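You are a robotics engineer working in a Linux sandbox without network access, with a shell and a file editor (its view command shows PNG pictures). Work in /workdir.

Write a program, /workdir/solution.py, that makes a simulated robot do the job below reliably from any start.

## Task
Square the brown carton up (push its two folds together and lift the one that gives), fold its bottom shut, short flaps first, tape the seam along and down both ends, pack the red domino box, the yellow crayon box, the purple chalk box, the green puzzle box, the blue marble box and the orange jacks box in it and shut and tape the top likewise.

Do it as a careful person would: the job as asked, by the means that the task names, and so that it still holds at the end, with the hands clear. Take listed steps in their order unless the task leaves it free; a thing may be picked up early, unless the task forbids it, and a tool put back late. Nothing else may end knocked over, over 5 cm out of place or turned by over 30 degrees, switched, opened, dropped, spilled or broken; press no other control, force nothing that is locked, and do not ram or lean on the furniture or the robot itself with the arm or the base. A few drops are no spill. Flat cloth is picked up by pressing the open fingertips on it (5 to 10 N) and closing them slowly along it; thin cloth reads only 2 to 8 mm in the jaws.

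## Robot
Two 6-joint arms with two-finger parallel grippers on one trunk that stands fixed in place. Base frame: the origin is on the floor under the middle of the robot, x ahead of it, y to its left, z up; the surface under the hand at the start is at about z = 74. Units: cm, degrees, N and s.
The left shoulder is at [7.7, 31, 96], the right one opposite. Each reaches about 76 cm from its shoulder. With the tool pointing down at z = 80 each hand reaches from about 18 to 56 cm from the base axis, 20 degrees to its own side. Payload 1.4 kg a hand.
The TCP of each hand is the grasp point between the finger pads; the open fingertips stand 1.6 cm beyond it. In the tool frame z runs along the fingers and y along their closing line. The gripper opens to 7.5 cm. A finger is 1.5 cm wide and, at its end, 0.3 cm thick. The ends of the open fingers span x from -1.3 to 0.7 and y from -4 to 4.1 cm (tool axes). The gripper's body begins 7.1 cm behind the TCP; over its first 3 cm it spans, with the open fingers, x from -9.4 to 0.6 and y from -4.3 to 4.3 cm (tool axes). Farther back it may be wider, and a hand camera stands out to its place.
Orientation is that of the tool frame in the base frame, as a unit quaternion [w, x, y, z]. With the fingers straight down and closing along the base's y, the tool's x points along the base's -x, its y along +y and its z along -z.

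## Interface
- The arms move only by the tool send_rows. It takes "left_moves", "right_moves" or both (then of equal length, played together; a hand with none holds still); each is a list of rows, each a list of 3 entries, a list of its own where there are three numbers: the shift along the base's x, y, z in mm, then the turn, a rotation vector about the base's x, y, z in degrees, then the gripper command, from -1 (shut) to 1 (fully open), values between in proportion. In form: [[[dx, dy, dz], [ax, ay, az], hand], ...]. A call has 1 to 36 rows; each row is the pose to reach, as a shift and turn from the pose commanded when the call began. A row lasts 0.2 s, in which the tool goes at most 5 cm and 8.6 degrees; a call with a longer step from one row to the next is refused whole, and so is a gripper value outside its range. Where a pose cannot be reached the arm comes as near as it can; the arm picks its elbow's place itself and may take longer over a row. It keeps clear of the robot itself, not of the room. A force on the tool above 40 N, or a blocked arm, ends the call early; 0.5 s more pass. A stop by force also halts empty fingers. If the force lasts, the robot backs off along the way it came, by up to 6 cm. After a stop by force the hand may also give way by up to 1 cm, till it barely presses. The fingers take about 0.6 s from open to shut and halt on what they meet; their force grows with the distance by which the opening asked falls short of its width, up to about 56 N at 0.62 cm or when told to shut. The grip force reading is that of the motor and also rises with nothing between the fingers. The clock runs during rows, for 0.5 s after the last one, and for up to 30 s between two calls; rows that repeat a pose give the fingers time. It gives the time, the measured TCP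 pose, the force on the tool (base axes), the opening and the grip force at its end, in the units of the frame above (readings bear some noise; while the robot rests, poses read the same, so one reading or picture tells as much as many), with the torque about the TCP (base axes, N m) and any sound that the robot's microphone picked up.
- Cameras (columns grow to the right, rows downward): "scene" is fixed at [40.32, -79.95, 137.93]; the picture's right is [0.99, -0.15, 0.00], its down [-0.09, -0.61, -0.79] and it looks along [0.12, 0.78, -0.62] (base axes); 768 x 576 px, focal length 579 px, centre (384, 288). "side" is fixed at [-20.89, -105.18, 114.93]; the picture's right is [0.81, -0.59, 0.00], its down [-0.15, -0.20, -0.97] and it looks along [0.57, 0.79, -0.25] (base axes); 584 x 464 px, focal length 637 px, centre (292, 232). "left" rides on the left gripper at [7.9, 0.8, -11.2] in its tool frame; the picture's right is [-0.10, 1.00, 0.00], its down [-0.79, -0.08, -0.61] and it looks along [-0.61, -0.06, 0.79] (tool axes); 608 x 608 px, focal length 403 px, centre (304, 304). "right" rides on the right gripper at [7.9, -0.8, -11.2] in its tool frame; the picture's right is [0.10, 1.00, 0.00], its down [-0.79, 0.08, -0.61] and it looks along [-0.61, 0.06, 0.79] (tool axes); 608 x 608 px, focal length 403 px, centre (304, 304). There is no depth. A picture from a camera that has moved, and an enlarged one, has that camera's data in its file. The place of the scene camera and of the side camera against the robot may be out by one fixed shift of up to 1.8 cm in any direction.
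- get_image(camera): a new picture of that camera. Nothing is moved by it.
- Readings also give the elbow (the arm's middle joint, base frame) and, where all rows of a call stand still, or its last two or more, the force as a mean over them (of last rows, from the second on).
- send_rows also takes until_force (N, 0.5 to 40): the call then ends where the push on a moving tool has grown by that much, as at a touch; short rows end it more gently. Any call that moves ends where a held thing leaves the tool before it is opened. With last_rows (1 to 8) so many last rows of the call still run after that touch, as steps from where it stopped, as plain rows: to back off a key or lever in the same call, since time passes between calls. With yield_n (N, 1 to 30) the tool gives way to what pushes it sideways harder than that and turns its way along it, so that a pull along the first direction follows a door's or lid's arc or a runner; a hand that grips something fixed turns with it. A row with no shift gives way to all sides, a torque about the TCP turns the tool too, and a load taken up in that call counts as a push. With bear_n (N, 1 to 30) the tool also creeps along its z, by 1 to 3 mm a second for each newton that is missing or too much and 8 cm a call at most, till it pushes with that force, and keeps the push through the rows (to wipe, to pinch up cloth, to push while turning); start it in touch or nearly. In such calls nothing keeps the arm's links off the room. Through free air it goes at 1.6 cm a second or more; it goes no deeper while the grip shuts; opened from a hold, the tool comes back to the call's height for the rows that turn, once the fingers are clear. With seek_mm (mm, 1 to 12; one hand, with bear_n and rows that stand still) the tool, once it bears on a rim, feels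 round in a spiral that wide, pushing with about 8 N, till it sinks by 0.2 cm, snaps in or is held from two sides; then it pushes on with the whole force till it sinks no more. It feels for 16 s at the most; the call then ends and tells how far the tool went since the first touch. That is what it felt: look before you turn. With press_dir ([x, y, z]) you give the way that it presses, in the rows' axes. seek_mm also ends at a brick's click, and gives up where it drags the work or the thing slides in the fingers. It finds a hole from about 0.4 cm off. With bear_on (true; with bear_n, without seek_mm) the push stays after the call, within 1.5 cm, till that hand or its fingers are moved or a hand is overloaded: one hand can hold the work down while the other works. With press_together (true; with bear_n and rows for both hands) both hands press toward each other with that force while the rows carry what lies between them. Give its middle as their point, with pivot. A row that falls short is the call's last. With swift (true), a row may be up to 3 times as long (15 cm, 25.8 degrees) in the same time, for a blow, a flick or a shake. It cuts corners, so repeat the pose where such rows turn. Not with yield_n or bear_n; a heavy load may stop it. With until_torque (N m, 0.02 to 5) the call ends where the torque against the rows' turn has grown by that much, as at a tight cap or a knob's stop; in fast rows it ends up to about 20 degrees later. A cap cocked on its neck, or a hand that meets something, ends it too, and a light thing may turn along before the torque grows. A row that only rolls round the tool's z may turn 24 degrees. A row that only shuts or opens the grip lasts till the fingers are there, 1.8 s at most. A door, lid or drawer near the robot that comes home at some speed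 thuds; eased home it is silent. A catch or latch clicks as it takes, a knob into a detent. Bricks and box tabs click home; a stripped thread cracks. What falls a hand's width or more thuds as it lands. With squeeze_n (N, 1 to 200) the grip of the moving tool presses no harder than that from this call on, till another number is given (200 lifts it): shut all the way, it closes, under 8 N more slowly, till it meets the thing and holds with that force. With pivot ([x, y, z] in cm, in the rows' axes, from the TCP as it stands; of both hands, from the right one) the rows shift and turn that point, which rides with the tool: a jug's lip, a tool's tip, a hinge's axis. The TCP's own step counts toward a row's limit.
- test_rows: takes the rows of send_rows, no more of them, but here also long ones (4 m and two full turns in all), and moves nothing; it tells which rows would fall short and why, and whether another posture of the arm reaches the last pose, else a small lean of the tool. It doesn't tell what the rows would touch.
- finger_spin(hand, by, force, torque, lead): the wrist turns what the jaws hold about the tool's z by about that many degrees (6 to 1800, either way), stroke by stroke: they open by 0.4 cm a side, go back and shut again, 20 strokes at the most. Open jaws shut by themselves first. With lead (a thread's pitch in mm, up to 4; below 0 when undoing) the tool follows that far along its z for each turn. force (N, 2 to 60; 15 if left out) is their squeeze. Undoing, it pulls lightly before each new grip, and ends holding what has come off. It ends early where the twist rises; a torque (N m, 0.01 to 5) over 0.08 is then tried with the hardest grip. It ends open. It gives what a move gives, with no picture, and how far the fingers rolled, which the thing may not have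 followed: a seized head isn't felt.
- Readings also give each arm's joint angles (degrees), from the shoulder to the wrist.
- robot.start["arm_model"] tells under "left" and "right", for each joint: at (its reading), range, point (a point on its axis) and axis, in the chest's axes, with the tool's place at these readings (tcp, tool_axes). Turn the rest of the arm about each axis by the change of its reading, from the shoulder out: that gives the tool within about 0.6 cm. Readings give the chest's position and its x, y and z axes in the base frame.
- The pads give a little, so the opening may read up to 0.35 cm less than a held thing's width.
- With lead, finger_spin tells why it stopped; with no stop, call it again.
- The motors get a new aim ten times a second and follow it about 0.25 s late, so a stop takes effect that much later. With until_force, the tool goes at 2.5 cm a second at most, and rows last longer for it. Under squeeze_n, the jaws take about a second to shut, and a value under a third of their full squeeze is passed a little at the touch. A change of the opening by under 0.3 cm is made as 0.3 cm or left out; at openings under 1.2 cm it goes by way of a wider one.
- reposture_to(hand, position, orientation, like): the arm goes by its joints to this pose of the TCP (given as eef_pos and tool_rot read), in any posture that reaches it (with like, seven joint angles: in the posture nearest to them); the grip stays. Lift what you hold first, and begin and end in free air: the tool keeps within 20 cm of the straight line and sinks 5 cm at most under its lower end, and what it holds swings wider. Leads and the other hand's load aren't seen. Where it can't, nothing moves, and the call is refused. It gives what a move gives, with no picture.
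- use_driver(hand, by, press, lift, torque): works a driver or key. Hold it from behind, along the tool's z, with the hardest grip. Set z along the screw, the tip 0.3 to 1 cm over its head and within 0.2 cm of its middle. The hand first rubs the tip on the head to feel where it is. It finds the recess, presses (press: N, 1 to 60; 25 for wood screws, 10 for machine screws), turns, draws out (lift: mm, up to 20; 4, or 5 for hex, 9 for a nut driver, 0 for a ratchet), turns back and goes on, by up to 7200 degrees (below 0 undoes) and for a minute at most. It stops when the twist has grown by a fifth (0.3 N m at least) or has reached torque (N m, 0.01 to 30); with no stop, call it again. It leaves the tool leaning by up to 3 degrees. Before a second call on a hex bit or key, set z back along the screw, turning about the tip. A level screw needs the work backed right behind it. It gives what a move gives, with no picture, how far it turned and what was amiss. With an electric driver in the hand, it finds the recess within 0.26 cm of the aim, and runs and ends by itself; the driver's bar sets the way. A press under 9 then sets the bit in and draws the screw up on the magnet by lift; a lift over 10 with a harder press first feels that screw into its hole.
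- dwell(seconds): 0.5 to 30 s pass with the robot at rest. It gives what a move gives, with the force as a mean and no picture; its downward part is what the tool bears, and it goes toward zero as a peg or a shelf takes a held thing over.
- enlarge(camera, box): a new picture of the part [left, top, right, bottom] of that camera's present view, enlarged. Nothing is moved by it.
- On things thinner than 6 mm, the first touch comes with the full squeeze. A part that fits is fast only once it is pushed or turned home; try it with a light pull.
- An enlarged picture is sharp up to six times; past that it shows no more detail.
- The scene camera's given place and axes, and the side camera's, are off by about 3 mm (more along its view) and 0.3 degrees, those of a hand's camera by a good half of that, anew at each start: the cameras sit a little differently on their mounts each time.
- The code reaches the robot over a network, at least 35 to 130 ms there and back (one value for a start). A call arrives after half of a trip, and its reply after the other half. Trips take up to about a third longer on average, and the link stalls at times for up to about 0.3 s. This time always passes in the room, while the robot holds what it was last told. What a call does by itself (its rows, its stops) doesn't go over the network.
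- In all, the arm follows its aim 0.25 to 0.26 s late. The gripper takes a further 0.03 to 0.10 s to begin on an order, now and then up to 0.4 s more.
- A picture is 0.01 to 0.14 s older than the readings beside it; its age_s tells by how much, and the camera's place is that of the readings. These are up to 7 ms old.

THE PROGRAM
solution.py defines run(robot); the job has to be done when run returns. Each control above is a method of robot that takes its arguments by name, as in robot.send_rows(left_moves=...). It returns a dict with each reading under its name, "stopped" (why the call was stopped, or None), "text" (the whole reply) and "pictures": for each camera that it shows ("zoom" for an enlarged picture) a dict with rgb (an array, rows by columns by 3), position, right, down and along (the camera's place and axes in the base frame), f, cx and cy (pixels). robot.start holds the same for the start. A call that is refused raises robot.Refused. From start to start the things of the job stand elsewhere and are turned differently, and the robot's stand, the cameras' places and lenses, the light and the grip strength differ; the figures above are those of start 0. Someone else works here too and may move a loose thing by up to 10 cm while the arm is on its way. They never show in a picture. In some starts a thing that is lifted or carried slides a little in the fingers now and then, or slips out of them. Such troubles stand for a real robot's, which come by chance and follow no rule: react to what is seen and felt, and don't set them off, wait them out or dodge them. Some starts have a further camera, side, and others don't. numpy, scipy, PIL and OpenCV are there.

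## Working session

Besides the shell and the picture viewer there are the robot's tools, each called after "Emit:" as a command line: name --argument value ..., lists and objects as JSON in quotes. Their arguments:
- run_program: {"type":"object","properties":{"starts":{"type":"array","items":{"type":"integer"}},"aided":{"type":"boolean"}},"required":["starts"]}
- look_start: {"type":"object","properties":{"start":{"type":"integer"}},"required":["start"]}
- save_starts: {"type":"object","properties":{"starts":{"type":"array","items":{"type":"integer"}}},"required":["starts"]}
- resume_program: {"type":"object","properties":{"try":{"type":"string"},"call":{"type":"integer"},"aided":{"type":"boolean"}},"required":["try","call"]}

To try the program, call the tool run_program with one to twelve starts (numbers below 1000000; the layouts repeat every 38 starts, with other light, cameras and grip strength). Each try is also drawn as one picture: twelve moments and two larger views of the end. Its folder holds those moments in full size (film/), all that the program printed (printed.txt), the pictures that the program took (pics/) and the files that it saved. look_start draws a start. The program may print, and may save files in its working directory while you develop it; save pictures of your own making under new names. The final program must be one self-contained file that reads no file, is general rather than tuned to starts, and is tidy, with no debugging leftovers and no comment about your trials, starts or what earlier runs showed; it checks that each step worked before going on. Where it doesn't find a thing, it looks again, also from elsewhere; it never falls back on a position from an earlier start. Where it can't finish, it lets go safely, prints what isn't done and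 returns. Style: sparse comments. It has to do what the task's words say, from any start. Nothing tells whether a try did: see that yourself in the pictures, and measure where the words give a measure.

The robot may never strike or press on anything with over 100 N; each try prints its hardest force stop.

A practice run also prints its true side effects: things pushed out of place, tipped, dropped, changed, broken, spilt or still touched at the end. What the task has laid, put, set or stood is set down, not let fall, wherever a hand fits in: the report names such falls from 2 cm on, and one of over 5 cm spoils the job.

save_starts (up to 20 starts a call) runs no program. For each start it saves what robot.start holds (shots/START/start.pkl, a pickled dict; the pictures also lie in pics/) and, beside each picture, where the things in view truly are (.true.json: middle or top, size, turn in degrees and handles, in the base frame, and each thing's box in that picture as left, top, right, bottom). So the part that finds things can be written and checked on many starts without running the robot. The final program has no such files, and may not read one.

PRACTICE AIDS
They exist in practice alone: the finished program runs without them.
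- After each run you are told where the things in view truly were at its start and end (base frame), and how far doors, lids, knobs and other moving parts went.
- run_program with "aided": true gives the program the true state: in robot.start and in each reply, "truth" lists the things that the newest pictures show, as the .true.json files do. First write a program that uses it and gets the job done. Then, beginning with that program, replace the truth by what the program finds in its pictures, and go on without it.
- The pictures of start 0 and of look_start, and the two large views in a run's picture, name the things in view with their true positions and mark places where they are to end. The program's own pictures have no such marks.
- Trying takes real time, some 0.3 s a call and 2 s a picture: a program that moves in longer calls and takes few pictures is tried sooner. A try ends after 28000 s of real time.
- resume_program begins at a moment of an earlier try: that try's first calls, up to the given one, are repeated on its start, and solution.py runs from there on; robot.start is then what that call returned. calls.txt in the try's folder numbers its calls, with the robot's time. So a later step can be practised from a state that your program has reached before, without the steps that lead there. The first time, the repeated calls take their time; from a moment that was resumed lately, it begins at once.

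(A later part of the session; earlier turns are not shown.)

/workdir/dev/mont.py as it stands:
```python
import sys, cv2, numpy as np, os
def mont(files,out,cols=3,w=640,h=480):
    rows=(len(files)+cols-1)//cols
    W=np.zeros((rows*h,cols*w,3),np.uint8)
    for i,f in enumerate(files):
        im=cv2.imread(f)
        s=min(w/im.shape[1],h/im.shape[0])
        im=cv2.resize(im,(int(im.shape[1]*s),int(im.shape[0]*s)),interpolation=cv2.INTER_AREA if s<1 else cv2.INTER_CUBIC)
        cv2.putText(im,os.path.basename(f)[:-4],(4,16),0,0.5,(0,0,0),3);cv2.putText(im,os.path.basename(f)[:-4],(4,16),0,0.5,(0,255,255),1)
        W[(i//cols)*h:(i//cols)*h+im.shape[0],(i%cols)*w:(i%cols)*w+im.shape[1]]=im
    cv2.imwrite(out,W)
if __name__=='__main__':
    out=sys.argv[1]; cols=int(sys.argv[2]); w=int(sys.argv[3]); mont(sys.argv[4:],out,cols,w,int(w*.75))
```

View /workdir/pics/a.png

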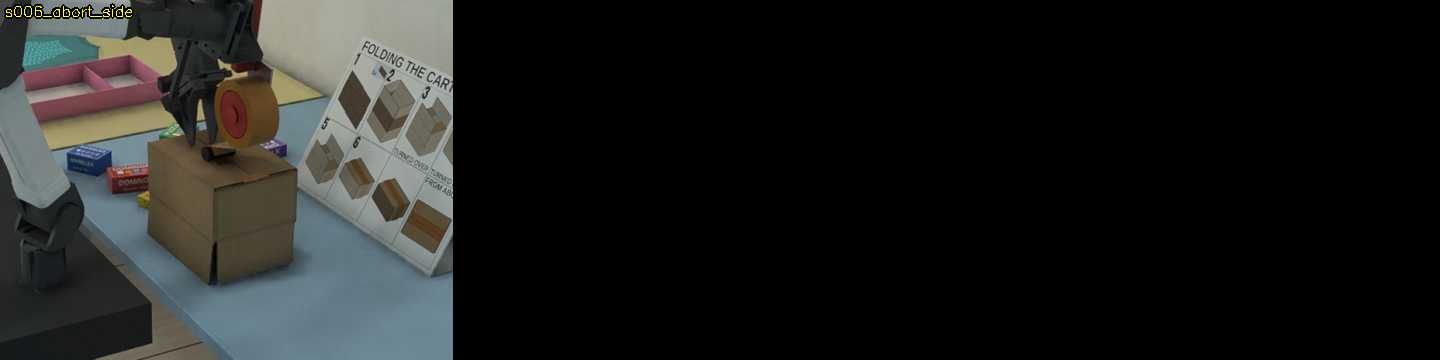

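```bash
cd /workdir; ls; ls exp src dev; cat src/a_kin.py
```

```text
__pycache__
dev
exp
l.sh
mk.sh
pics
runs
shots
solution.py
src
start0
v.sh
dev:
L.py
dry.py
kin0.py
layouts.py
mont.py
old_bot.py
over.py
topview.py

exp:
devlib.py
e1.py
e10.py
e11.py
e12.py
e13.py
e14.py
e15.py
e16.py
e17.py
e18.py
e19.py
e2.py
e20.py
e21.py
e3.py
e4.py
e5.py
e6.py
e7.py
e8.py
e9.py
gun.py
sq.py

src:
a_kin.py
b_bot.py
import numpy as np
import cv2
from scipy import ndimage
from scipy.optimize import least_squares, minimize
from scipy.spatial.transform import Rotation

# ---------------------------------------------------------------- geometry

X, Y, Z = np.eye(3)
TABLE = 74.0
HANDS = ("left", "right")
DOWN = np.diag([-1.0, 1.0, -1.0])
Q_LOW = np.array([-148.0, -88, 2, -88, 2, -118])
Q_HIGH = np.array([173.0, 118, 175, 88, 178, 118])
UPPER, FORE, FORE_BEND, WRIST = 26.4, 25.224, 13.76, 7.4
TCP_FROM_WRIST = np.array([4.4, 0, 16.63])
STIFFNESS = np.array([80.0, 80, 80, 10, 10, 10])  # N m/rad
STICTION = np.array([0.3, 1.2, 0.7, 0.9, 1.1, 1.0])  # degrees
FINGERTIP = np.array([0, 0, 1.6])


def vec(*a):
    return np.array(a, float)


def unit(v):
    return np.asarray(v, float) / (np.linalg.norm(v) + 1e-12)


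def sind(a):
    return np.sin(np.radians(a))


def cosd(a):
    return np.cos(np.radians(a))


def atand(y, x):
    return np.degrees(np.arctan2(y, x))


def wrap(a, period=360.0):
    return (a + period / 2) % period - period / 2


def rot(axis, deg):
    return cv2.Rodrigues(unit(axis) * np.radians(deg))[0]


def from_rotvec(deg):
    return cv2.Rodrigues(np.radians(np.asarray(deg, float)))[0]


def to_rotvec(R):
    return np.degrees(Rotation.from_matrix(R).as_rotvec())


def pose(p=(0, 0, 0), R=np.eye(3)):
    T = np.eye(4)
    T[:3, :3], T[:3, 3] = R, p
    return T


def inv(T):
    return pose(-T[:3, :3].T @ T[:3, 3], T[:3, :3].T)


def apply(T, pts):
    return np.asarray(pts, float) @ T[:3, :3].T + T[:3, 3]


def shifted(T, d):
    return pose(T[:3, 3] + d, T[:3, :3])


def turned(T, R, about):
    return pose(about + R @ (T[:3, 3] - about), R @ T[:3, :3])


def blend(A, B, t):
    turn = to_rotvec(B[:3, :3] @ A[:3, :3].T)
    return pose(A[:3, 3] + t * (B[:3, 3] - A[:3, 3]), from_rotvec(turn * t) @ A[:3, :3])


def gap(A, B):
    return np.linalg.norm(A[:3, 3] - B[:3, 3]), np.linalg.norm(to_rotvec(B[:3, :3] @ A[:3, :3].T))


def aim(z, x):
    """Tool axes with the fingers along z and the camera's side as near to x as can be."""
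    z = unit(z)
    y = unit(np.cross(z, x))
    return np.column_stack([np.cross(y, z), y, z])


def side_of(hand):
    return 1.0 if hand == "left" else -1.0


def arm_base(hand):
    return vec(6, 30 * side_of(hand), 96)


def chain(hand, q):
    """Shoulder, elbow, wrist pitch joint, wrist centre and the tool's pose."""
    s = side_of(hand)
    yaw = rot(Z, -s * q[0])
    shoulder = arm_base(hand) + 2 * yaw[:, 0]
    elbow = shoulder + UPPER * yaw @ vec(sind(q[1]), 0, cosd(q[1]))
    a = q[1] + q[2] - FORE_BEND
    pitch = elbow + FORE * yaw @ vec(sind(a), 0, cosd(a))
    Rp = yaw @ rot(Y, q[1] + q[2] + q[3] - 180)
    wrist = pitch - WRIST * Rp[:, 2]
    R = Rp @ rot(X, s * (q[4] - 90)) @ rot(Z, s * q[5]) @ DOWN
    return shoulder, elbow, pitch, wrist, pose(wrist + R @ TCP_FROM_WRIST, R)


def fk(hand, q):
    return chain(hand, q)[4]


def ik(hand, T):
    """Joint angles, and their margin in degrees to the nearest limit (negative: out of reach)."""
    s = side_of(hand)
    w = T[:3, 3] - T[:3, :3] @ TCP_FROM_WRIST - arm_base(hand)
    yaw = atand(w[1], w[0])
    M = rot(Z, -yaw) @ T[:3, :3] @ DOWN
    roll = -np.degrees(np.arcsin(np.clip(M[1, 2], -1, 1)))
    pitch, spin = atand(M[0, 2], M[2, 2]), atand(M[1, 0], M[1, 1])
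    r, h = np.hypot(w[0], w[1]) - 2 + WRIST * sind(pitch), w[2] + WRIST * cosd(pitch)
    d = np.hypot(r, h)
    bend = np.degrees(np.arccos(np.clip((d * d - UPPER ** 2 - FORE ** 2) / (2 * UPPER * FORE), -1, 1)))
    q2 = atand(r, h) - atand(FORE * sind(bend), UPPER + FORE * cosd(bend))
    q3 = bend + FORE_BEND
    q = vec(-s * yaw, q2, q3, pitch + 180 - q2 - q3, 90 + s * roll, s * spin)
    stretch = 6 * (UPPER + FORE - 0.4 - d)
    return q, min((q - Q_LOW).min(), (Q_HIGH - q).min(), stretch)


def give(hand, q, force, point):
    """The degrees by which the joints give while they exert this force at a point of the tool."""
    s = side_of(hand)
    shoulder, elbow, pitch, wrist, T = chain(hand, q)
    across = rot(Z, -s * q[0])[:, 1]
    axes = [-s * Z, across, across, across, s * np.cross(across, unit(pitch - wrist)), -s * T[:3, 2]]
    places = [arm_base(hand), shoulder, elbow, pitch, wrist, wrist]
    torque = np.einsum("ij,ij->i", axes, np.cross(apply(T, point) - places, force)) / 100
    return np.degrees(torque / STIFFNESS)


def eased(hand, T, point=FINGERTIP, margin=3.0):
    """The pose, pitched about a point of the tool by as little as its reach asks for."""
    p = apply(T, point)
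    across = np.cross(Z, p - T[:3, :3] @ (TCP_FROM_WRIST + point) - arm_base(hand))
    best = None
    for deg in sorted(np.arange(-30, 61.0), key=abs):
        U = turned(T, rot(across, -deg), p)
        m = ik(hand, U)[1]
        if m >= margin:
            return U
        if best is None or m > best[0] + 0.2:
            best = m, U
    return best[1]
```

```bash
cd /workdir; cat src/b_bot.py; cat exp/devlib.py; cat mk.sh l.sh v.sh
```

```text
# ---------------------------------------------------------------- motion


class Failure(Exception):
    pass


def grip_for(opening):
    return float(np.clip(2 * opening / 7.5 - 1, -1, 1))


class Arm:
    """What one arm is meant to do, and the command that makes its soft joints do it."""

    def __init__(self, name, start, width):
        self.name, self.goal, self.sent = name, start, start
        self.grip = min(1.0, 2 * width / 7.4 - 1)
        self.push, self.tip = np.zeros(3), FINGERTIP
        self.weight, self.centre = 0.0, np.zeros(3)
        self.way, self.turning, self.trim = np.zeros(6), ik(name, start)[0], np.zeros(6)

    def command(self, T, push):
        q = ik(self.name, T)[0]
        moved = np.abs(q - self.turning) > 0.15
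        self.way = np.where(moved, np.sign(q - self.turning), self.way)
        self.turning = np.where(moved, q, self.turning)
        lead = give(self.name, q, push, self.tip) + give(self.name, q, Z * self.weight, self.centre)
        q = np.clip(q + lead + self.trim + self.way * STICTION, Q_LOW - 1, Q_HIGH + 1)
        q[2] = max(q[2], FORE_BEND + 6)
        return fk(self.name, q)


class Bot:
    """Moves the hands through poses given in the base frame."""

    def __init__(self, robot):
        self.robot = robot
        self.last = robot.start
        self.arm = {h: Arm(h, self.read(h), self.width(h)) for h in HANDS}

    def read(self, hand):
        w, x, y, z = self.last[hand + "_tool_rot"]
        return pose(self.last[hand + "_eef_pos"], Rotation.from_quat([x, y, z, w]).as_matrix())

    def goal(self, hand):
        return self.arm[hand].goal

    def joints(self, hand):
        return ik(hand, self.read(hand))[0]

    def force(self, hand):
        return np.array(self.last[hand + "_contact_force"], float)

    def width(self, hand):
        return float(self.last[hand + "_gripper_width"])

    def send(self, rows, opening=None, **options):
        """Sends poses as they are, splitting long steps. Returns the reason if they were cut short."""
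        rows = {h: [self.arm[h].sent] + r for h, r in rows.items()}
        fine = {h: [] for h in rows}
        for i in range(1, len(next(iter(rows.values())))):
            steps = np.array([gap(r[i - 1], r[i]) for r in rows.values()]) / (4.9, 8.4)
            n = max(1, int(np.ceil(steps.max())))
            for h, r in rows.items():
                fine[h] += [blend(r[i - 1], r[i], (k + 1) / n) for k in range(n)]
        count, grips = len(next(iter(fine.values()))), {}
        for h in fine:
            arm = self.arm[h]
            old, arm.grip = arm.grip, grip_for(opening[h]) if h in (opening or {}) else arm.grip
            grips[h] = np.linspace(old, arm.grip, count + 1)[1:]
        for first in range(0, count, 36):
            moves = {}
            for h, r in fine.items():
                arm = self.arm[h]
                moves[h + "_moves"] = [[(10 * (T[:3, 3] - arm.sent[:3, 3])).tolist(),
                                        to_rotvec(T[:3, :3] @ arm.sent[:3, :3].T).tolist(), float(grip)]
                                       for T, grip in zip(r[first:first + 36], grips[h][first:])]
                arm.sent = r[first:first + 36][-1]
            self.last = self.robot.send_rows(**moves, **options)
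            why = self.last["stopped"] or "; ".join(str(v) for k, v in self.last.items() if "out of reach" in k)
            if why:
                for h in fine:
                    self.arm[h].sent = self.arm[h].goal = self.read(h)
                return why
        return None

    def play(self, poses, push=None, **options):
        """One row for each pose; a hand's push changes evenly to the new one on the way."""
        poses = {**{h: [self.goal(h)] for h in push or {}}, **poses}
        count, rows = max(len(p) for p in poses.values()), {}
        for h, path in poses.items():
            arm = self.arm[h]
            old, new = arm.push, np.asarray((push or {}).get(h, arm.push), float)
            rows[h] = [arm.command(path[min(i, len(path) - 1)], old + (new - old) * (i + 1) / count)
                       for i in range(count)]
            arm.goal, arm.push = path[-1], new
        return self.send(rows, **options)

    def move(self, step=2.5, turn=6.0, rows=1, **ways):
        """Straight lines through each hand's waypoints; the hands pass their waypoints together."""
        options = {k: ways.pop(k) for k in list(ways) if k not in HANDS}
        ways = {h: [self.goal(h)] + (w if isinstance(w, list) else [w]) for h, w in ways.items()}
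        poses = {h: [] for h in ways}
        for i in range(1, max(len(w) for w in ways.values())):
            ends = {h: (w[min(i - 1, len(w) - 1)], w[min(i, len(w) - 1)]) for h, w in ways.items()}
            n = max(max(gap(*e)[0] / step, gap(*e)[1] / turn) for e in ends.values())
            n = max(rows, int(np.ceil(n - 1e-6)))
            for h, e in ends.items():
                poses[h] += [eased(h, blend(*e, (k + 1) / n), self.arm[h].tip) for k in range(n)]
        return self.play(poses, **options)

    def press(self, rows=4, **forces):
        return self.play({h: [self.goal(h)] * rows for h in forces}, forces)

    def swing(self, step=3.5, turn=7.0, **goals):
        """Moves by the joints, through each hand's waypoints."""
        poses = {}
        for hand, goal in goals.items():
            way = [eased(hand, T, self.arm[hand].tip) for T in (goal if isinstance(goal, list) else [goal])]
            qs = [ik(hand, T)[0] for T in [self.goal(hand)] + way]
            poses[hand], self.arm[hand].trim = [], np.zeros(6)
            for a, b in zip(qs, qs[1:]):
                probe = [fk(hand, a + (b - a) * t) for t in np.linspace(0, 1, 9)]
                n = 8 * max(max(gap(A, B)[0] / step, gap(A, B)[1] / turn) for A, B in zip(probe, probe[1:]))
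                n = max(1, int(np.ceil(n)))
                poses[hand] += [fk(hand, a + (b - a) * (k + 1) / n) for k in range(n)]
        return self.play(poses)

    def settle(self, *hands, within=0.25, tries=3):
        """In free air: trims the commands until the tips are where they are meant to be."""
        for _ in range(tries):
            off = [h for h in hands if np.linalg.norm(self.miss(h)) > within]
            if not off:
                break
            for h in off:
                arm = self.arm[h]
                error = ik(h, arm.goal)[0] - self.joints(h)
                error[np.abs(error) < 0.2 * STICTION + 0.05] = 0
                reverse = error * arm.way < 0
                arm.trim = arm.trim + np.where(reverse, 0.3, 0.9) * error
                arm.way = np.where(error != 0, np.sign(error), arm.way)
            self.play({h: [self.goal(h)] * 2 for h in off})

    def miss(self, hand):
        tip = self.arm[hand].tip
        return apply(self.read(hand), tip) - apply(self.goal(hand), tip)

    def jaws(self, rows=4, squeeze=None, **widths):
        """Sets the openings, in cm."""
        for h, w in widths.items():
            self.arm[h].grip = grip_for(w)
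        options = {} if squeeze is None else {"squeeze_n": squeeze}
        return self.send({h: [self.arm[h].sent] * rows for h in widths}, **options)

    def picture(self, camera, box=None):
        if box is None:
            return self.robot.get_image(camera=camera)["pictures"][camera]
        return self.robot.enlarge(camera=camera, box=[int(round(b)) for b in box])["pictures"]["zoom"]


def project(pic, pts):
    d = np.asarray(pts, float) - pic["position"]
    depth = np.maximum(d @ pic["along"], 1e-3)
    return np.stack([pic["cx"] + pic["f"] * (d @ pic["right"]) / depth,
                     pic["cy"] + pic["f"] * (d @ pic["down"]) / depth], -1)



# ---- development helpers
import json, pickle, time, os
np.set_printoptions(precision=2, suppress=True, linewidth=200)
_LOG = open('log.txt', 'a')
def log(*a):
    print(*a, file=_LOG, flush=True)
def truth(r):
    return {t['name']: t for t in r.get('truth', [])}
def cstate(T):
    c = T.get('brown carton')
    s = f"{c['centre']} yaw {c['yaw']} tilt {c['tilt']}" if c else '-'
    for k, t in T.items():
        if k.startswith('brown carton') and 'now' in t:
            s += ' ' + ''.join(w[0] for w in k.split()[2:]) + '=' + str(t['now'])
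    return s
def stat(b, tag='', hands=HANDS):
    for h in hands:
        A, B = b.goal(h), b.read(h)
        log(f"[{b.last['clock']}] {tag} {h[0]} cmd{A[:3,3]} err{B[:3,3]-A[:3,3]} rot{to_rotvec(B[:3,:3]@A[:3,:3].T)} F{b.force(h)} M{np.array(b.last[h+'_wrist_torque'])} w{b.width(h)} q{b.joints(h).round(0)}")
    extra = {k: v for k, v in b.last.items() if k not in ('text','truth','pictures','clock','chest position','chest axes','arm_model') and not k.startswith(('left_','right_')) and 'joints allow' not in k and v}
    if extra: log('   ', extra)
def snap(b, tag, centre=None, r=22, cams=('scene',)):
    for cam in cams:
        if centre is None or cam in HANDS:
            rep = b.robot.get_image(camera=cam); p = rep['pictures'][cam]
        else:
            if cam not in _CAM: _CAM[cam] = b.picture(cam)
            c = _CAM[cam]; uv = project(c, centre); H, W = c['rgb'].shape[:2]
            s = c['f'] * r / ((np.asarray(centre) - c['position']) @ c['along'])
            box = [max(0, uv[0]-s*4/3), max(0, uv[1]-s), min(W, uv[0]+s*4/3), min(H, uv[1]+s)]
            rep = b.robot.enlarge(camera=cam, box=[int(v) for v in box]); p = rep['pictures']['zoom']
        _N[0] += 1
        name = f's{_N[0]:03d}_{tag}_{cam}'
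        cv2.imwrite(name + '.png', p['rgb'][..., ::-1])
        pickle.dump(dict(pic={k: v for k, v in p.items() if k != 'rgb'}, truth=rep.get('truth'), last={k: v for k, v in b.last.items() if k not in ('pictures','truth')}), open(name + '.pkl', 'wb'))
        if 'truth' in rep and cam == cams[-1]: log('  TRUE', tag, cstate(truth(rep)))
    return truth(rep)
_CAM = {}; _N = [0]
def tipat(p, R, ahead=1.6):
    return pose(np.asarray(p,float) - R[:,2]*ahead, R)
class Counter:
    def __init__(self, robot, n=0):
        self._r, self.n, self.start, self.Refused = robot, n, robot.start, robot.Refused
    def __getattr__(self, name):
        f = getattr(self._r, name)
        def g(**k):
            self.n += 1
            return f(**k)
        return g
def begin(robot, ck=None):
    if ck is None:
        return Bot(Counter(robot)), {}
    d = pickle.load(open('/workdir/runs/' + ck + '.ck', 'rb'))
    rob = Counter(robot, d['n']); rob.start = d['last']
    b = Bot(rob); _N[0] = d['N']
    for h in HANDS: b.arm[h].__dict__.update(d['arms'][h])
    return b, d['state']
def checkpoint(b, name, **state):
    pickle.dump(dict(n=b.robot.n, last=b.last, N=_N[0], state=state, arms={h: a.__dict__ for h, a in b.arm.items()}), open(name + '.ck', 'wb'))
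    log('CHECKPOINT', name, 'call', b.robot.n)
def peek(b, tag=''):
    T = truth(b.robot.get_image(camera='side')); log('  TRUE', tag, cstate(T)); return T
def brief(b, tag, hands=HANDS):
    log(f"[{b.last['clock']}] {tag} " + ' | '.join(f"{h[0]} {b.read(h)[:3,3].round(1)} e{(b.read(h)[:3,3]-b.goal(h)[:3,3]).round(1)} r{to_rotvec(b.read(h)[:3,:3]@b.goal(h)[:3,:3].T).round(0)} F{b.force(h).round(0)}" for h in hands), b.last['stopped'] or '')
def flaps(T):
    return {''.join(w[0] for w in k.split()[2:]): t['now'] for k, t in T.items() if k.startswith('brown carton') and 'now' in t}
_play = Bot.play
def _checked(self, poses, push=None, **o):
    for h, path in poses.items():
        ms = [ik(h, T) for T in path]; i = int(np.argmin([m[1] for m in ms]))
        if ms[i][1] < 0: log('  !! REACH', h, i, len(path), path[i][:3,3], ms[i][0].round(0), round(ms[i][1],1))
    why = _play(self, poses, push, **o)
    if why: log('  !! STOP', why[:150])
    return why
Bot.play = _checked
def gun(b, cam='right'):
    r=b.robot.get_image(camera=cam); g=truth(r).get('red tape gun')
    log('  GUN',g and (g['centre'],g['yaw'],g['tilt'],g['handles'],g['foot_top_z']), [k for k in truth(r) if 'tape' in k and k!='red tape gun']); return g

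def cshort(T):
    f=flaps(T); c=T.get('brown carton')
    w=f.get('lw',f.get('rw',180-f['bw'] if 'bw' in f else None))
    return (f"{c['centre']} yaw {c['yaw']} tilt {c['tilt']}" if c else '-')+f' wall {w} '+' '.join(f'{k}={v}' for k,v in sorted(f.items()) if k.endswith('f') and abs(v)>1)
cstate=cshort
def flat_frame(T):
    ref={'left wall':(-3.5,0),'back wall':(15,0),'right wall':(18.5,0),'front bottom flap':(0,-8.4),'front top flap':(0,8.4),'back bottom flap':(15,-8.4),'back top flap':(15,8.4),'left bottom flap':(-3.5,-8),'left top flap':(-3.5,8),'right bottom flap':(18.5,-8),'right top flap':(18.5,8)}
    A=np.array([v for k,v in ref.items() if 'brown carton '+k in T]); B=np.array([T['brown carton '+k]['centre'][:2] for k in ref if 'brown carton '+k in T])
    a,b=A-A.mean(0),B-B.mean(0); yaw=atand((a[:,0]*b[:,1]-a[:,1]*b[:,0]).sum(),(a*b).sum()); R=rot(Z,yaw)
    return pose((*(B.mean(0)-R[:2,:2]@A.mean(0)),74),R)
def alltruth(b):
    T={}
    for cam in ('side','scene'): T.update(truth(b.robot.get_image(camera=cam)))
    return T
def wall_angle(T):
    f=flaps(T); return f.get('lw',f.get('rw',180-f['bw'] if 'bw' in f else None))
def tube_frame(T):
    """root frame (u, top-ward, front->back), origin at the front wall's outer face"""
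    th=wall_angle(T); c,s=cosd(th),sind(th); ref={}
    for e,sg in (('bottom',-1),('top',1)):
        ref[f'front {e} flap']=(0,sg*4.55,.17); ref[f'back {e} flap']=(15*c,sg*4.55,.17+15*s)
        ref[f'left {e} flap']=(-11+7.5*c,sg*4.2,.17+7.5*s); ref[f'right {e} flap']=(11+7.5*c,sg*4.2,.17+7.5*s)
    A=[v for k,v in ref.items() if 'brown carton '+k in T]; B=[T['brown carton '+k]['pivot'] for k in ref if 'brown carton '+k in T]
    for k,v in {'left wall':(-11+7.5*c,0,.17+7.5*s),'right wall':(11+7.5*c,0,.17+7.5*s),'back wall':(15*c,0,.17+15*s),'':(0,0,.17)}.items():
        n=('brown carton '+k).strip()
        if n in T: A.append(v); B.append(T[n]['centre'])
    A,B=np.array(A,float),np.array(B,float)
    R=Rotation.align_vectors(B-B.mean(0),A-A.mean(0))[0].as_matrix()
    return pose(B.mean(0)-R@A.mean(0),R),th
class Abort(Exception): pass
DRY=False; _BOT=[None]; _TRUTH={}
HULL=np.array([(x,y,z) for x in (-9.4,.6) for y in (-4.3,4.3) for z in (-7.1,-10.1)]+[(7.9+x,y,-11.2+z) for x,z in ((2.2,0),(0,2.2),(0,-2.2)) for y in (-2,2)]+[(-4.4+3.5*cosd(a),3.5*sind(a),-19) for a in range(0,360,45)])
def _checked(self, poses, push=None, **o):
    for h, path in poses.items():
        ms = [ik(h, T) for T in path]; i = int(np.argmin([m[1] for m in ms]))
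        if ms[i][1] < -1:
            log('  !! REACH', h, i, len(path), path[i][:3,3], ms[i][0].round(0), round(ms[i][1],1))
            if not DRY: raise Abort('reach')
        low=min(apply(T,HULL)[:,2].min() for T in path)
        if low<74.5: log('  !! LOW',h,round(low,1),path[-1][:3,3])
    why = _play(self, poses, push, **o)
    if why and not o.get('until_force'): log('  !! STOP', why[:150]); raise Abort('stop')
    return why
Bot.play = _checked
_begin=begin
def begin(robot,ck=None):
    b,st=_begin(robot,ck); _BOT[0]=b
    if DRY and ck: robot.T=robot.T+st.get('_truth',[])
    return b,st
_checkpoint=checkpoint
def checkpoint(b,name,**state):
    T=list(alltruth(b).values()); _checkpoint(b,name,_truth=T,**state)
def run(robot):
    try: main(robot)
    except Exception as e:
        import traceback; log('ABORT',repr(e)[:200],[(f.name,f.lineno) for f in traceback.extract_tb(e.__traceback__)][1:])
        if not DRY: snap(_BOT[0],'abort',(45,-12,85),r=28,cams=('side',))
_eased=eased; _EASE=[0]
def eased(h,T,point=FINGERTIP,margin=3.0):
    U=_eased(h,T,point,margin); _EASE[0]=max(_EASE[0],gap(T,U)[1]); return U
_checked0=_checked
def _checked(self,poses,push=None,**o):
    if _EASE[0]>(12 if DRY else 25):
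        import traceback; log('  !! eased',round(_EASE[0]),[(f.name,f.lineno) for f in traceback.extract_stack()][-3])
    _EASE[0]=0
    return _checked0(self,poses,push,**o)
Bot.play=_checked
#!/bin/bash
# usage: mk.sh exp/file.py  -> solution.py = src/*.py + devlib + file
cd /workdir; cat src/*.py exp/devlib.py "$@" > solution.py; python3 -m py_compile solution.py && echo built
#!/bin/bash
cd /workdir; d=$(ls -d runs/* | tail -1); for f in ${d%%_*}_*/log.txt; do echo $f; grep -v "${1:-^$}" $f | cut -c1-230; done
#!/bin/bash
# usage: v.sh cols width [glob] [rundir]
cd /workdir; rm -f pics/a.png; d=${4:-$(ls -d runs/* | tail -1)}; python3 dev/mont.py pics/a.png $1 $2 $(ls $d/s${3:-*}.png) 2>/dev/null
```

```bash
cd /workdir; cat exp/sq.py; cat exp/gun.py; cat exp/e21.py
```

```text
def square(b,C):
    u,v=C[:3,0],C[:3,1]
    P=lambda a,z: apply(C,(a,0,z))
    lean=lambda d: aim(-Z*cosd(d)+u*sind(d), -v)
    L=lambda a,z,ln=36: tipat(P(a,z),lean(ln)); R=lambda a,z: tipat(P(a,z),lean(28))
    b.jaws(left=0,right=0)
    b.swing(left=L(-12.5,6),right=R(28.5,6))
    b.move(left=L(-12.5,1.2),right=R(28.5,1.2),step=1.5); b.settle(*HANDS)
    b.move(left=L(-12.5,0),right=R(28.5,0),push={'left':-3*Z,'right':-3*Z},rows=3)
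    z0=b.miss('right')[2]; zl=b.miss('left')[2]
    b.move(right=R(28.5,z0+.3),push={'right':0*Z},rows=2); b.settle('right',within=.15)
    b.move(left=L(-11,zl),right=R(26,z0+.3),push={'left':-3*Z+4*u,'right':-4*u},rows=4)
    b.press(left=-3*Z+9*u,right=-9*u)
    dl,dr=b.miss('left')@u,b.miss('right')@u; log('  du',round(dl,1),round(dr,1),round(zl,1),round(z0,1))
    b.move(right=R(26+dr,z0+2.8),left=L(-11+dl,zl),step=.7)
    b.press(left=-3*Z+27*u,right=-27*u,rows=10); out=[wall_angle(peek(b))]
    def A(th,ln=28): return eased('right',tipat(P(dr+11+15*cosd(th),z0+15*sind(th))+lean(ln)[:,2]*np.interp(th,[2,30],[.3,1.5])+u*np.interp(th,[2,30],[0,.5]),lean(ln)))
    for th,ff in ((20,22),(30,14),(45,8),(60,4),(75,2),(88,2)):
        b.move(right=A(th),push={'left':-3*Z+ff*u,'right':-ff*u},step=1.0); out.append(wall_angle(peek(b)))
    b.move(right=A(97,45),left=L(-11+dl,zl,42),push={'right':-2*u-2*Z},step=1); brief(b,'97'); out.append(wall_angle(peek(b)))
    b.press(right=-1.5*u-9*Z); brief(b,'down'); out.append(wall_angle(peek(b)))
    b.move(left=[L(-13,1,42),L(-18,5,42),L(-27,10,42)],push={'left':0*Z}); out.append(wall_angle(peek(b)))
    for th,ln,f in ((110,40,8),(122,30,6),(138,20,6)):
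        b.move(right=A(th,ln),push={'right':-u-f*Z},step=1.0); out.append(wall_angle(peek(b)))
    brief(b,'over'); b.robot.dwell(seconds=6)
    b.move(right=[A(t,25) for t in (125,110,95)],push={'right':-2*Z},step=1.5)
    b.move(right=[shifted(A(80,25),2*u+Z),shifted(A(80,25),5*u+5*Z)],push={'right':0*Z})
    T=alltruth(b); log('SQ',out,wall_angle(T),tube_frame(T)[0][:3,3]-C[:3,3])

def pinch_pose(h,c,u,out=0,ln=45,yaw=15):
    s=side_of(h); v=np.cross(Z,u)
    R=aim(-Z*cosd(ln)+s*u*sind(ln), -v*cosd(yaw)+s*u*sind(yaw)*cosd(ln)+Z*sind(yaw)*sind(ln))
    return eased(h,pose(c-s*u*(11.2+out)-R@vec(.7,0,1.6),R))
def tubelog(b,tag):
    T=alltruth(b); C,th=tube_frame(T); u=C[:3,0]; brief(b,tag)
    log('   mid',apply(C,(7.5*cosd(th),0,.17+7.5*sind(th))),'u',u,'topdir',round(atand(C[2,1],C[:3,1]@np.cross(Z,u))),th); return C,th
def tumble(b,c,u,c2,u2,up,F=4):
    both=lambda *a,**k: {h:pinch_pose(h,*a,**k) for h in HANDS}
    b.swing(**both(c+Z*5,u,out=4))
    b.move(**both(c,u,out=1.5)); b.settle(*HANDS)
    b.move(**both(c,u),push={'left':F*u,'right':-F*u},rows=5)
    out=(b.miss('right')-b.miss('left'))@u/2
    b.move(**both(c,u,out=out),rows=2); tubelog(b,f'squeeze {out:.1f}')
    for t in (.4,.7,1):
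        b.move(**both(c+Z*t*(up-c[2]),u,out=out),step=.8); tubelog(b,'lift')
    snap(b,'lift',c+Z*5,r=25,cams=('side',))
    b.move(**both(vec(*c2[:2],up),u2,out=out),push={'left':F*u2,'right':-F*u2},step=1); tubelog(b,'carry')
    b.move(**both(c2,u2,out=out),step=.6); tubelog(b,'down')
    b.move(**both(c2,u2,out=2),push={'left':0*u,'right':0*u},rows=6); b.move(**both(c2+Z*3,u2,out=6)); tubelog(b,'free')
    snap(b,'free',c2,r=25,cams=('side',))

def box_frame(b):
    """origin: centre of the upper hinge plane; x along the seam to the robot's right, y away, z up"""
    T=alltruth(b); C,th=tube_frame(T); mid=apply(C,(7.5*cosd(th),0,.17+7.5*sind(th)))
    if DRY: return pose((44,-13,90.6),rot(Z,-90))
    u=unit(C[:3,0]*(1,1,0)); u=u*np.sign(-u[1])
    return pose(mid+Z*4.55,np.column_stack([u,np.cross(Z,u),Z]))

def finger(p,R,opening=0.0,which=0):
    """tool pose with one fingertip (which=+1/-1 along tool y) at p"""
    return pose(np.asarray(p,float)-R@vec(0,which*opening/2,1.6),R)
def fold_short(b,B,top=120):
    u,v=B[:3,0],B[:3,1]
    def F(h,a,r=5.8,off=.5):
        s=side_of(h); d=s*u*sind(a)+Z*cosd(a); n=-s*u*cosd(a)+Z*sind(a); ln=np.interp(a,[0,45,90,135],[56,40,32,22])
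        return tipat(apply(B,(-s*11,0,-.35))+d*r+n*off,aim(-Z*cosd(ln)+s*u*sind(ln),-s*u)),-n
    b.jaws(left=5,right=5)
    b.swing(**{h:F(h,0,off=3.5)[0] for h in HANDS}); b.settle(*HANDS); f=2.0
    b.move(**{h:F(h,0)[0] for h in HANDS})
    for a in list(range(12,top,16))+[top]:
        b.move(**{h:F(h,a)[0] for h in HANDS},push={h:f*F(h,a)[1] for h in HANDS},step=1)
        lag=[-b.miss(h)@F(h,a)[1] for h in HANDS]; log(a,round(f,1),np.round(lag,1),cshort(alltruth(b)))
        f=np.clip(f+1.5*np.mean(lag)+.3,1,8)
    snap(b,'short',B[:3,3],r=22,cams=('side',))
    b.move(**{h:[F(h,a)[0] for a in (90,60)] for h in HANDS},push={h:0*Z for h in HANDS},step=1.5)
    b.move(**{h:F(h,30,r=9,off=2)[0] for h in HANDS}); log('out',cshort(alltruth(b)))
def fold_far(b,B):
    u,v=B[:3,0],B[:3,1]
    def S(h,a,r,p=None,w=0,y=0,x=5.8,ln=32,back=0,off=0):
        s=side_of(h); R=rot(u,a if p is None else p)@aim(-Z*cosd(ln)+s*u*sind(ln),-s*u)
        return shifted(finger(apply(B,(-s*x,7.5+y,0))+rot(u,a)@(Z*r+v*off),R,w,np.sign(R[:,1]@v)),-R[:,2]*back)
    both=lambda *a,**k: {h:S(h,*a,**k) for h in HANDS}
    each=lambda x: {h:x for h in HANDS}
    st=lambda t: log(t,cshort(alltruth(b)))
    b.jaws(left=6,right=6)
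    b.move(**both(15,10.5,y=2.2)); b.settle(*HANDS)
    b.move(**both(15,5,y=1),step=1.2); b.move(**both(15,1.3),step=1); b.settle(*HANDS,tries=1); st('down')
    b.move(**both(15,.8),opening=each(1.5),rows=6)
    b.jaws(left=0,right=0,squeeze=25,rows=5); st('pinch')
    b.move(**both(51,.8),push=each(-2.5*Z),turn=3); st(51)
    E=lambda a,back=0: S('left',a,5.5,x=8.2,ln=74,back=back)
    b.move(left=S('left',51,.8),opening={'left':2},push={'left':0*Z,'right':-5*Z},rows=3)
    b.move(left=[S('left',51,4,x=7.5,ln=45),E(51)],step=1.2,turn=5); b.settle('left',tries=1); b.jaws(left=0,rows=5); st('regrip'); log(b.width('left'))
    b.press(left=-6*Z,right=0*Z); b.jaws(right=2); b.move(right=S('right',51,.8,back=10),step=1.5); st('r out')
    b.move(left=E(74),push={'left':-7*Z},turn=2.5); st(76); brief(b,'76')
    P=lambda a,off: S('right',a,5.5,p=5,x=1.5,ln=45,off=off)
    b.jaws(right=0); b.move(right=[shifted(b.goal('right'),3*Z),P(73,4)]); b.settle('right')
    b.move(right=P(73,.3),step=1); b.press(right=-13*Z-1.5*v,left=0*Z); st('r on')
    b.move(left=shifted(E(74),1.1*Z),opening={'left':3},rows=5); st('l open'); brief(b,'open'); b.move(left=shifted(E(74,5),1.1*Z),step=1.2); st('l out')
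    b.move(right=P(90,.3),push={'right':-17*Z},step=.5); b.move(left=shifted(E(74,5),9*Z)); st('pinned'); brief(b,'pin')
def fold_near(b,B):
    u,v=B[:3,0],B[:3,1]; pin=b.miss('right')@v; drift=0
    def N(a,off=0,r=5.9,w=3.6):
        R=rot(u,np.interp(a,[0,90],[20,0]))@aim(-Z*cosd(40)+u*sind(40),-u); b.arm['left'].tip=vec(.5,-np.sign(R[:,1]@v)*w/2,1.6)
        return pose(apply(B,(-3,-7.5+drift,0))+rot(u,-a)@(Z*r-v*(.4+off))-R@b.arm['left'].tip,R)
    b.jaws(left=3.6); b.swing(left=shifted(N(0,1.5),5*Z)); b.settle('left'); b.move(left=N(0,1.5),step=1.5); more=0
    for a,f in ((0,1),(10,3.5),(20,5.5),(32,6.5),(45,7.5),(60,8.5),(75,9.5),(90,11)):
        F=(f+more)*rot(u,-a)@v
        b.move(left=N(a),push={'left':F,'right':-19*Z-v*(F@v)},step=1,rows=3); drift=b.miss('right')@v-pin
        lag=(apply(N(a),b.arm['left'].tip)-apply(b.read('left'),b.arm['left'].tip))@rot(u,-a)@v; more=np.clip(more+1.5*lag,-1,5); log(a,cshort(alltruth(b)),round(lag,1),round(drift,1))
    b.arm['left'].tip=FINGERTIP; b.press(left=-24*Z,right=-3*Z); brief(b,'both')
    b.move(right=shifted(b.goal('right'),5*Z+3*u),push={'right':0*Z},step=1); b.arm['right'].tip=FINGERTIP; brief(b,'held')
    snap(b,'held',B[:3,3],r=20,cams=('side','scene'))
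ROLLER=vec(15.0,-5.8,2.9)
def gun_frame(b,guess):
    T={**alltruth(b),**truth(b.robot.get_image(camera='right'))}; g=T.get('red tape gun')
    if DRY or not g: log('  no gun'); return guess
    log('  GUN',g['centre'],g['yaw'],g.get('tilt'))
    return pose((*g['centre'][:2],TABLE),rot(Z,g['yaw']))
def pick_gun(b):
    b.jaws(right=7.5); b.swing(right=[shifted(b.goal('right'),vec(-3,-12,4)),pose((42,-52,93),rot(Z,-30)@DOWN)]); G=G0=gun_frame(b,pose((53.3,-58.1,74),rot(Z,-13))); a=b.arm['right']; first=pose((-5,-2,2.3),DOWN)
    b.jaws(right=7.5); b.swing(right=shifted(G@first,7*Z)); b.settle('right')
    b.move(right=G@first,step=1.5); b.settle('right',tries=1); b.jaws(right=0,squeeze=200,rows=5); a.weight,a.centre=4.5,vec(-9,2,0)
    T=pose((44,-57,76.4),rot(Z,-120)@DOWN)
    b.move(right=[shifted(b.goal('right'),4*Z),shifted(T,4*Z)]); a.weight=0; b.move(right=T,step=1); b.jaws(right=7.5); b.move(right=shifted(T,8*Z))
    G=gun_frame(b,T@inv(first)); hold=pose((-4.5,-1.9,2.1),aim(-Z*cosd(15)+X*sind(15),X))
    b.swing(right=shifted(G@hold,Z*7)); b.settle('right'); b.move(right=G@hold,step=1.5); b.settle('right',tries=1); b.jaws(right=0,rows=5)
    if not DRY: hold=inv(gun_frame(b,G))@b.read('right')
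    a.weight,a.centre,a.tip=4.5,apply(inv(hold),(4,0,2.9)),apply(inv(hold),ROLLER)
    b.move(right=shifted(b.goal('right'),Z*8),step=1.5); return hold,G0
def gun_pose(B,hold,x,z,phi,y=0):
    s=-B[:3,0]; a=-Z*cosd(phi)+s*sind(phi); c=-np.cross(s,Z)
    R=np.column_stack([a,np.cross(c,a),c]); return pose(apply(B,(x,y,z))-R@ROLLER,R)@hold
def gunlog(b,B,hold,tag,full=True):
    G=inv(B)@b.read('right')@inv(hold); T=alltruth(b) if full else {}; c=T.get('brown carton'); f=flaps(T)
    log(f"{tag} {apply(G,ROLLER).round(1)} phi {atand(-G[0,0],-G[2,0]):.0f} F{b.force('right').round(0)}",c and (c['centre'],c['yaw'],c['tilt']) or '',*[v for k,v in f.items() if k in('fbf','bbf')],*[k for k in T if 'tape' in k and k!='red tape gun'],
        *[l for l in b.last['text'].split('\n') if not l.startswith(('left','right','clock','chest','stops'))])
    return apply(G,ROLLER)
def main(robot):
    b,st=begin(robot,'042_start8/gun'); B,hold=st['B'],st['hold']; u=B[:3,0]
    P=lambda *a,**k: gun_pose(B,hold,*a,**k); L=lambda t,full=True: gunlog(b,B,hold,t,full)
    V=lambda t,x=0: snap(b,t,apply(B,(x,0,2)),r=16,cams=('side',))
    b.move(right=P(12.4,-4,12),push={'right':-3*u},step=1); x0=L('on')[0]
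    for z in np.arange(-2,4,.7):
        b.move(right=P(x0,z,12),push={'right':-3*u+3*Z},step=.7,rows=2); r=L('up',False)
        if r[0]<x0-.8 or (DRY and z>2): break
    z0=r[2]+.2
    b.move(right=P(x0-2.5,z0,8),push={'right':-4*u-3*Z},rows=3); L('edge')
    b.move(right=P(x0-3.5,z0,8),push={'right':-4*u-12*Z},rows=3); z0=L('press')[2]
    b.move(right=P(3.5,z0,5),push={'right':-4*u-16*Z},step=.6); L('top'); V('top',4)
    T=b.goal('left'); b.move(left=[shifted(T,4*Z-2*u),shifted(T,9*Z-22*u+vec(-6,0,0))],push={'left':0*Z}); L('left off'); V('off')
    checkpoint(b,'top',B=B,hold=hold,x0=x0,z0=z0)
    for x,phi in ((0,-5),(-4,-15),(-8,-28),(-11,-38)): b.move(right=P(x,z0,phi),step=.6,turn=3); L('run')
    V('run'); checkpoint(b,'end',B=B,hold=hold,x0=x0,z0=z0)
```

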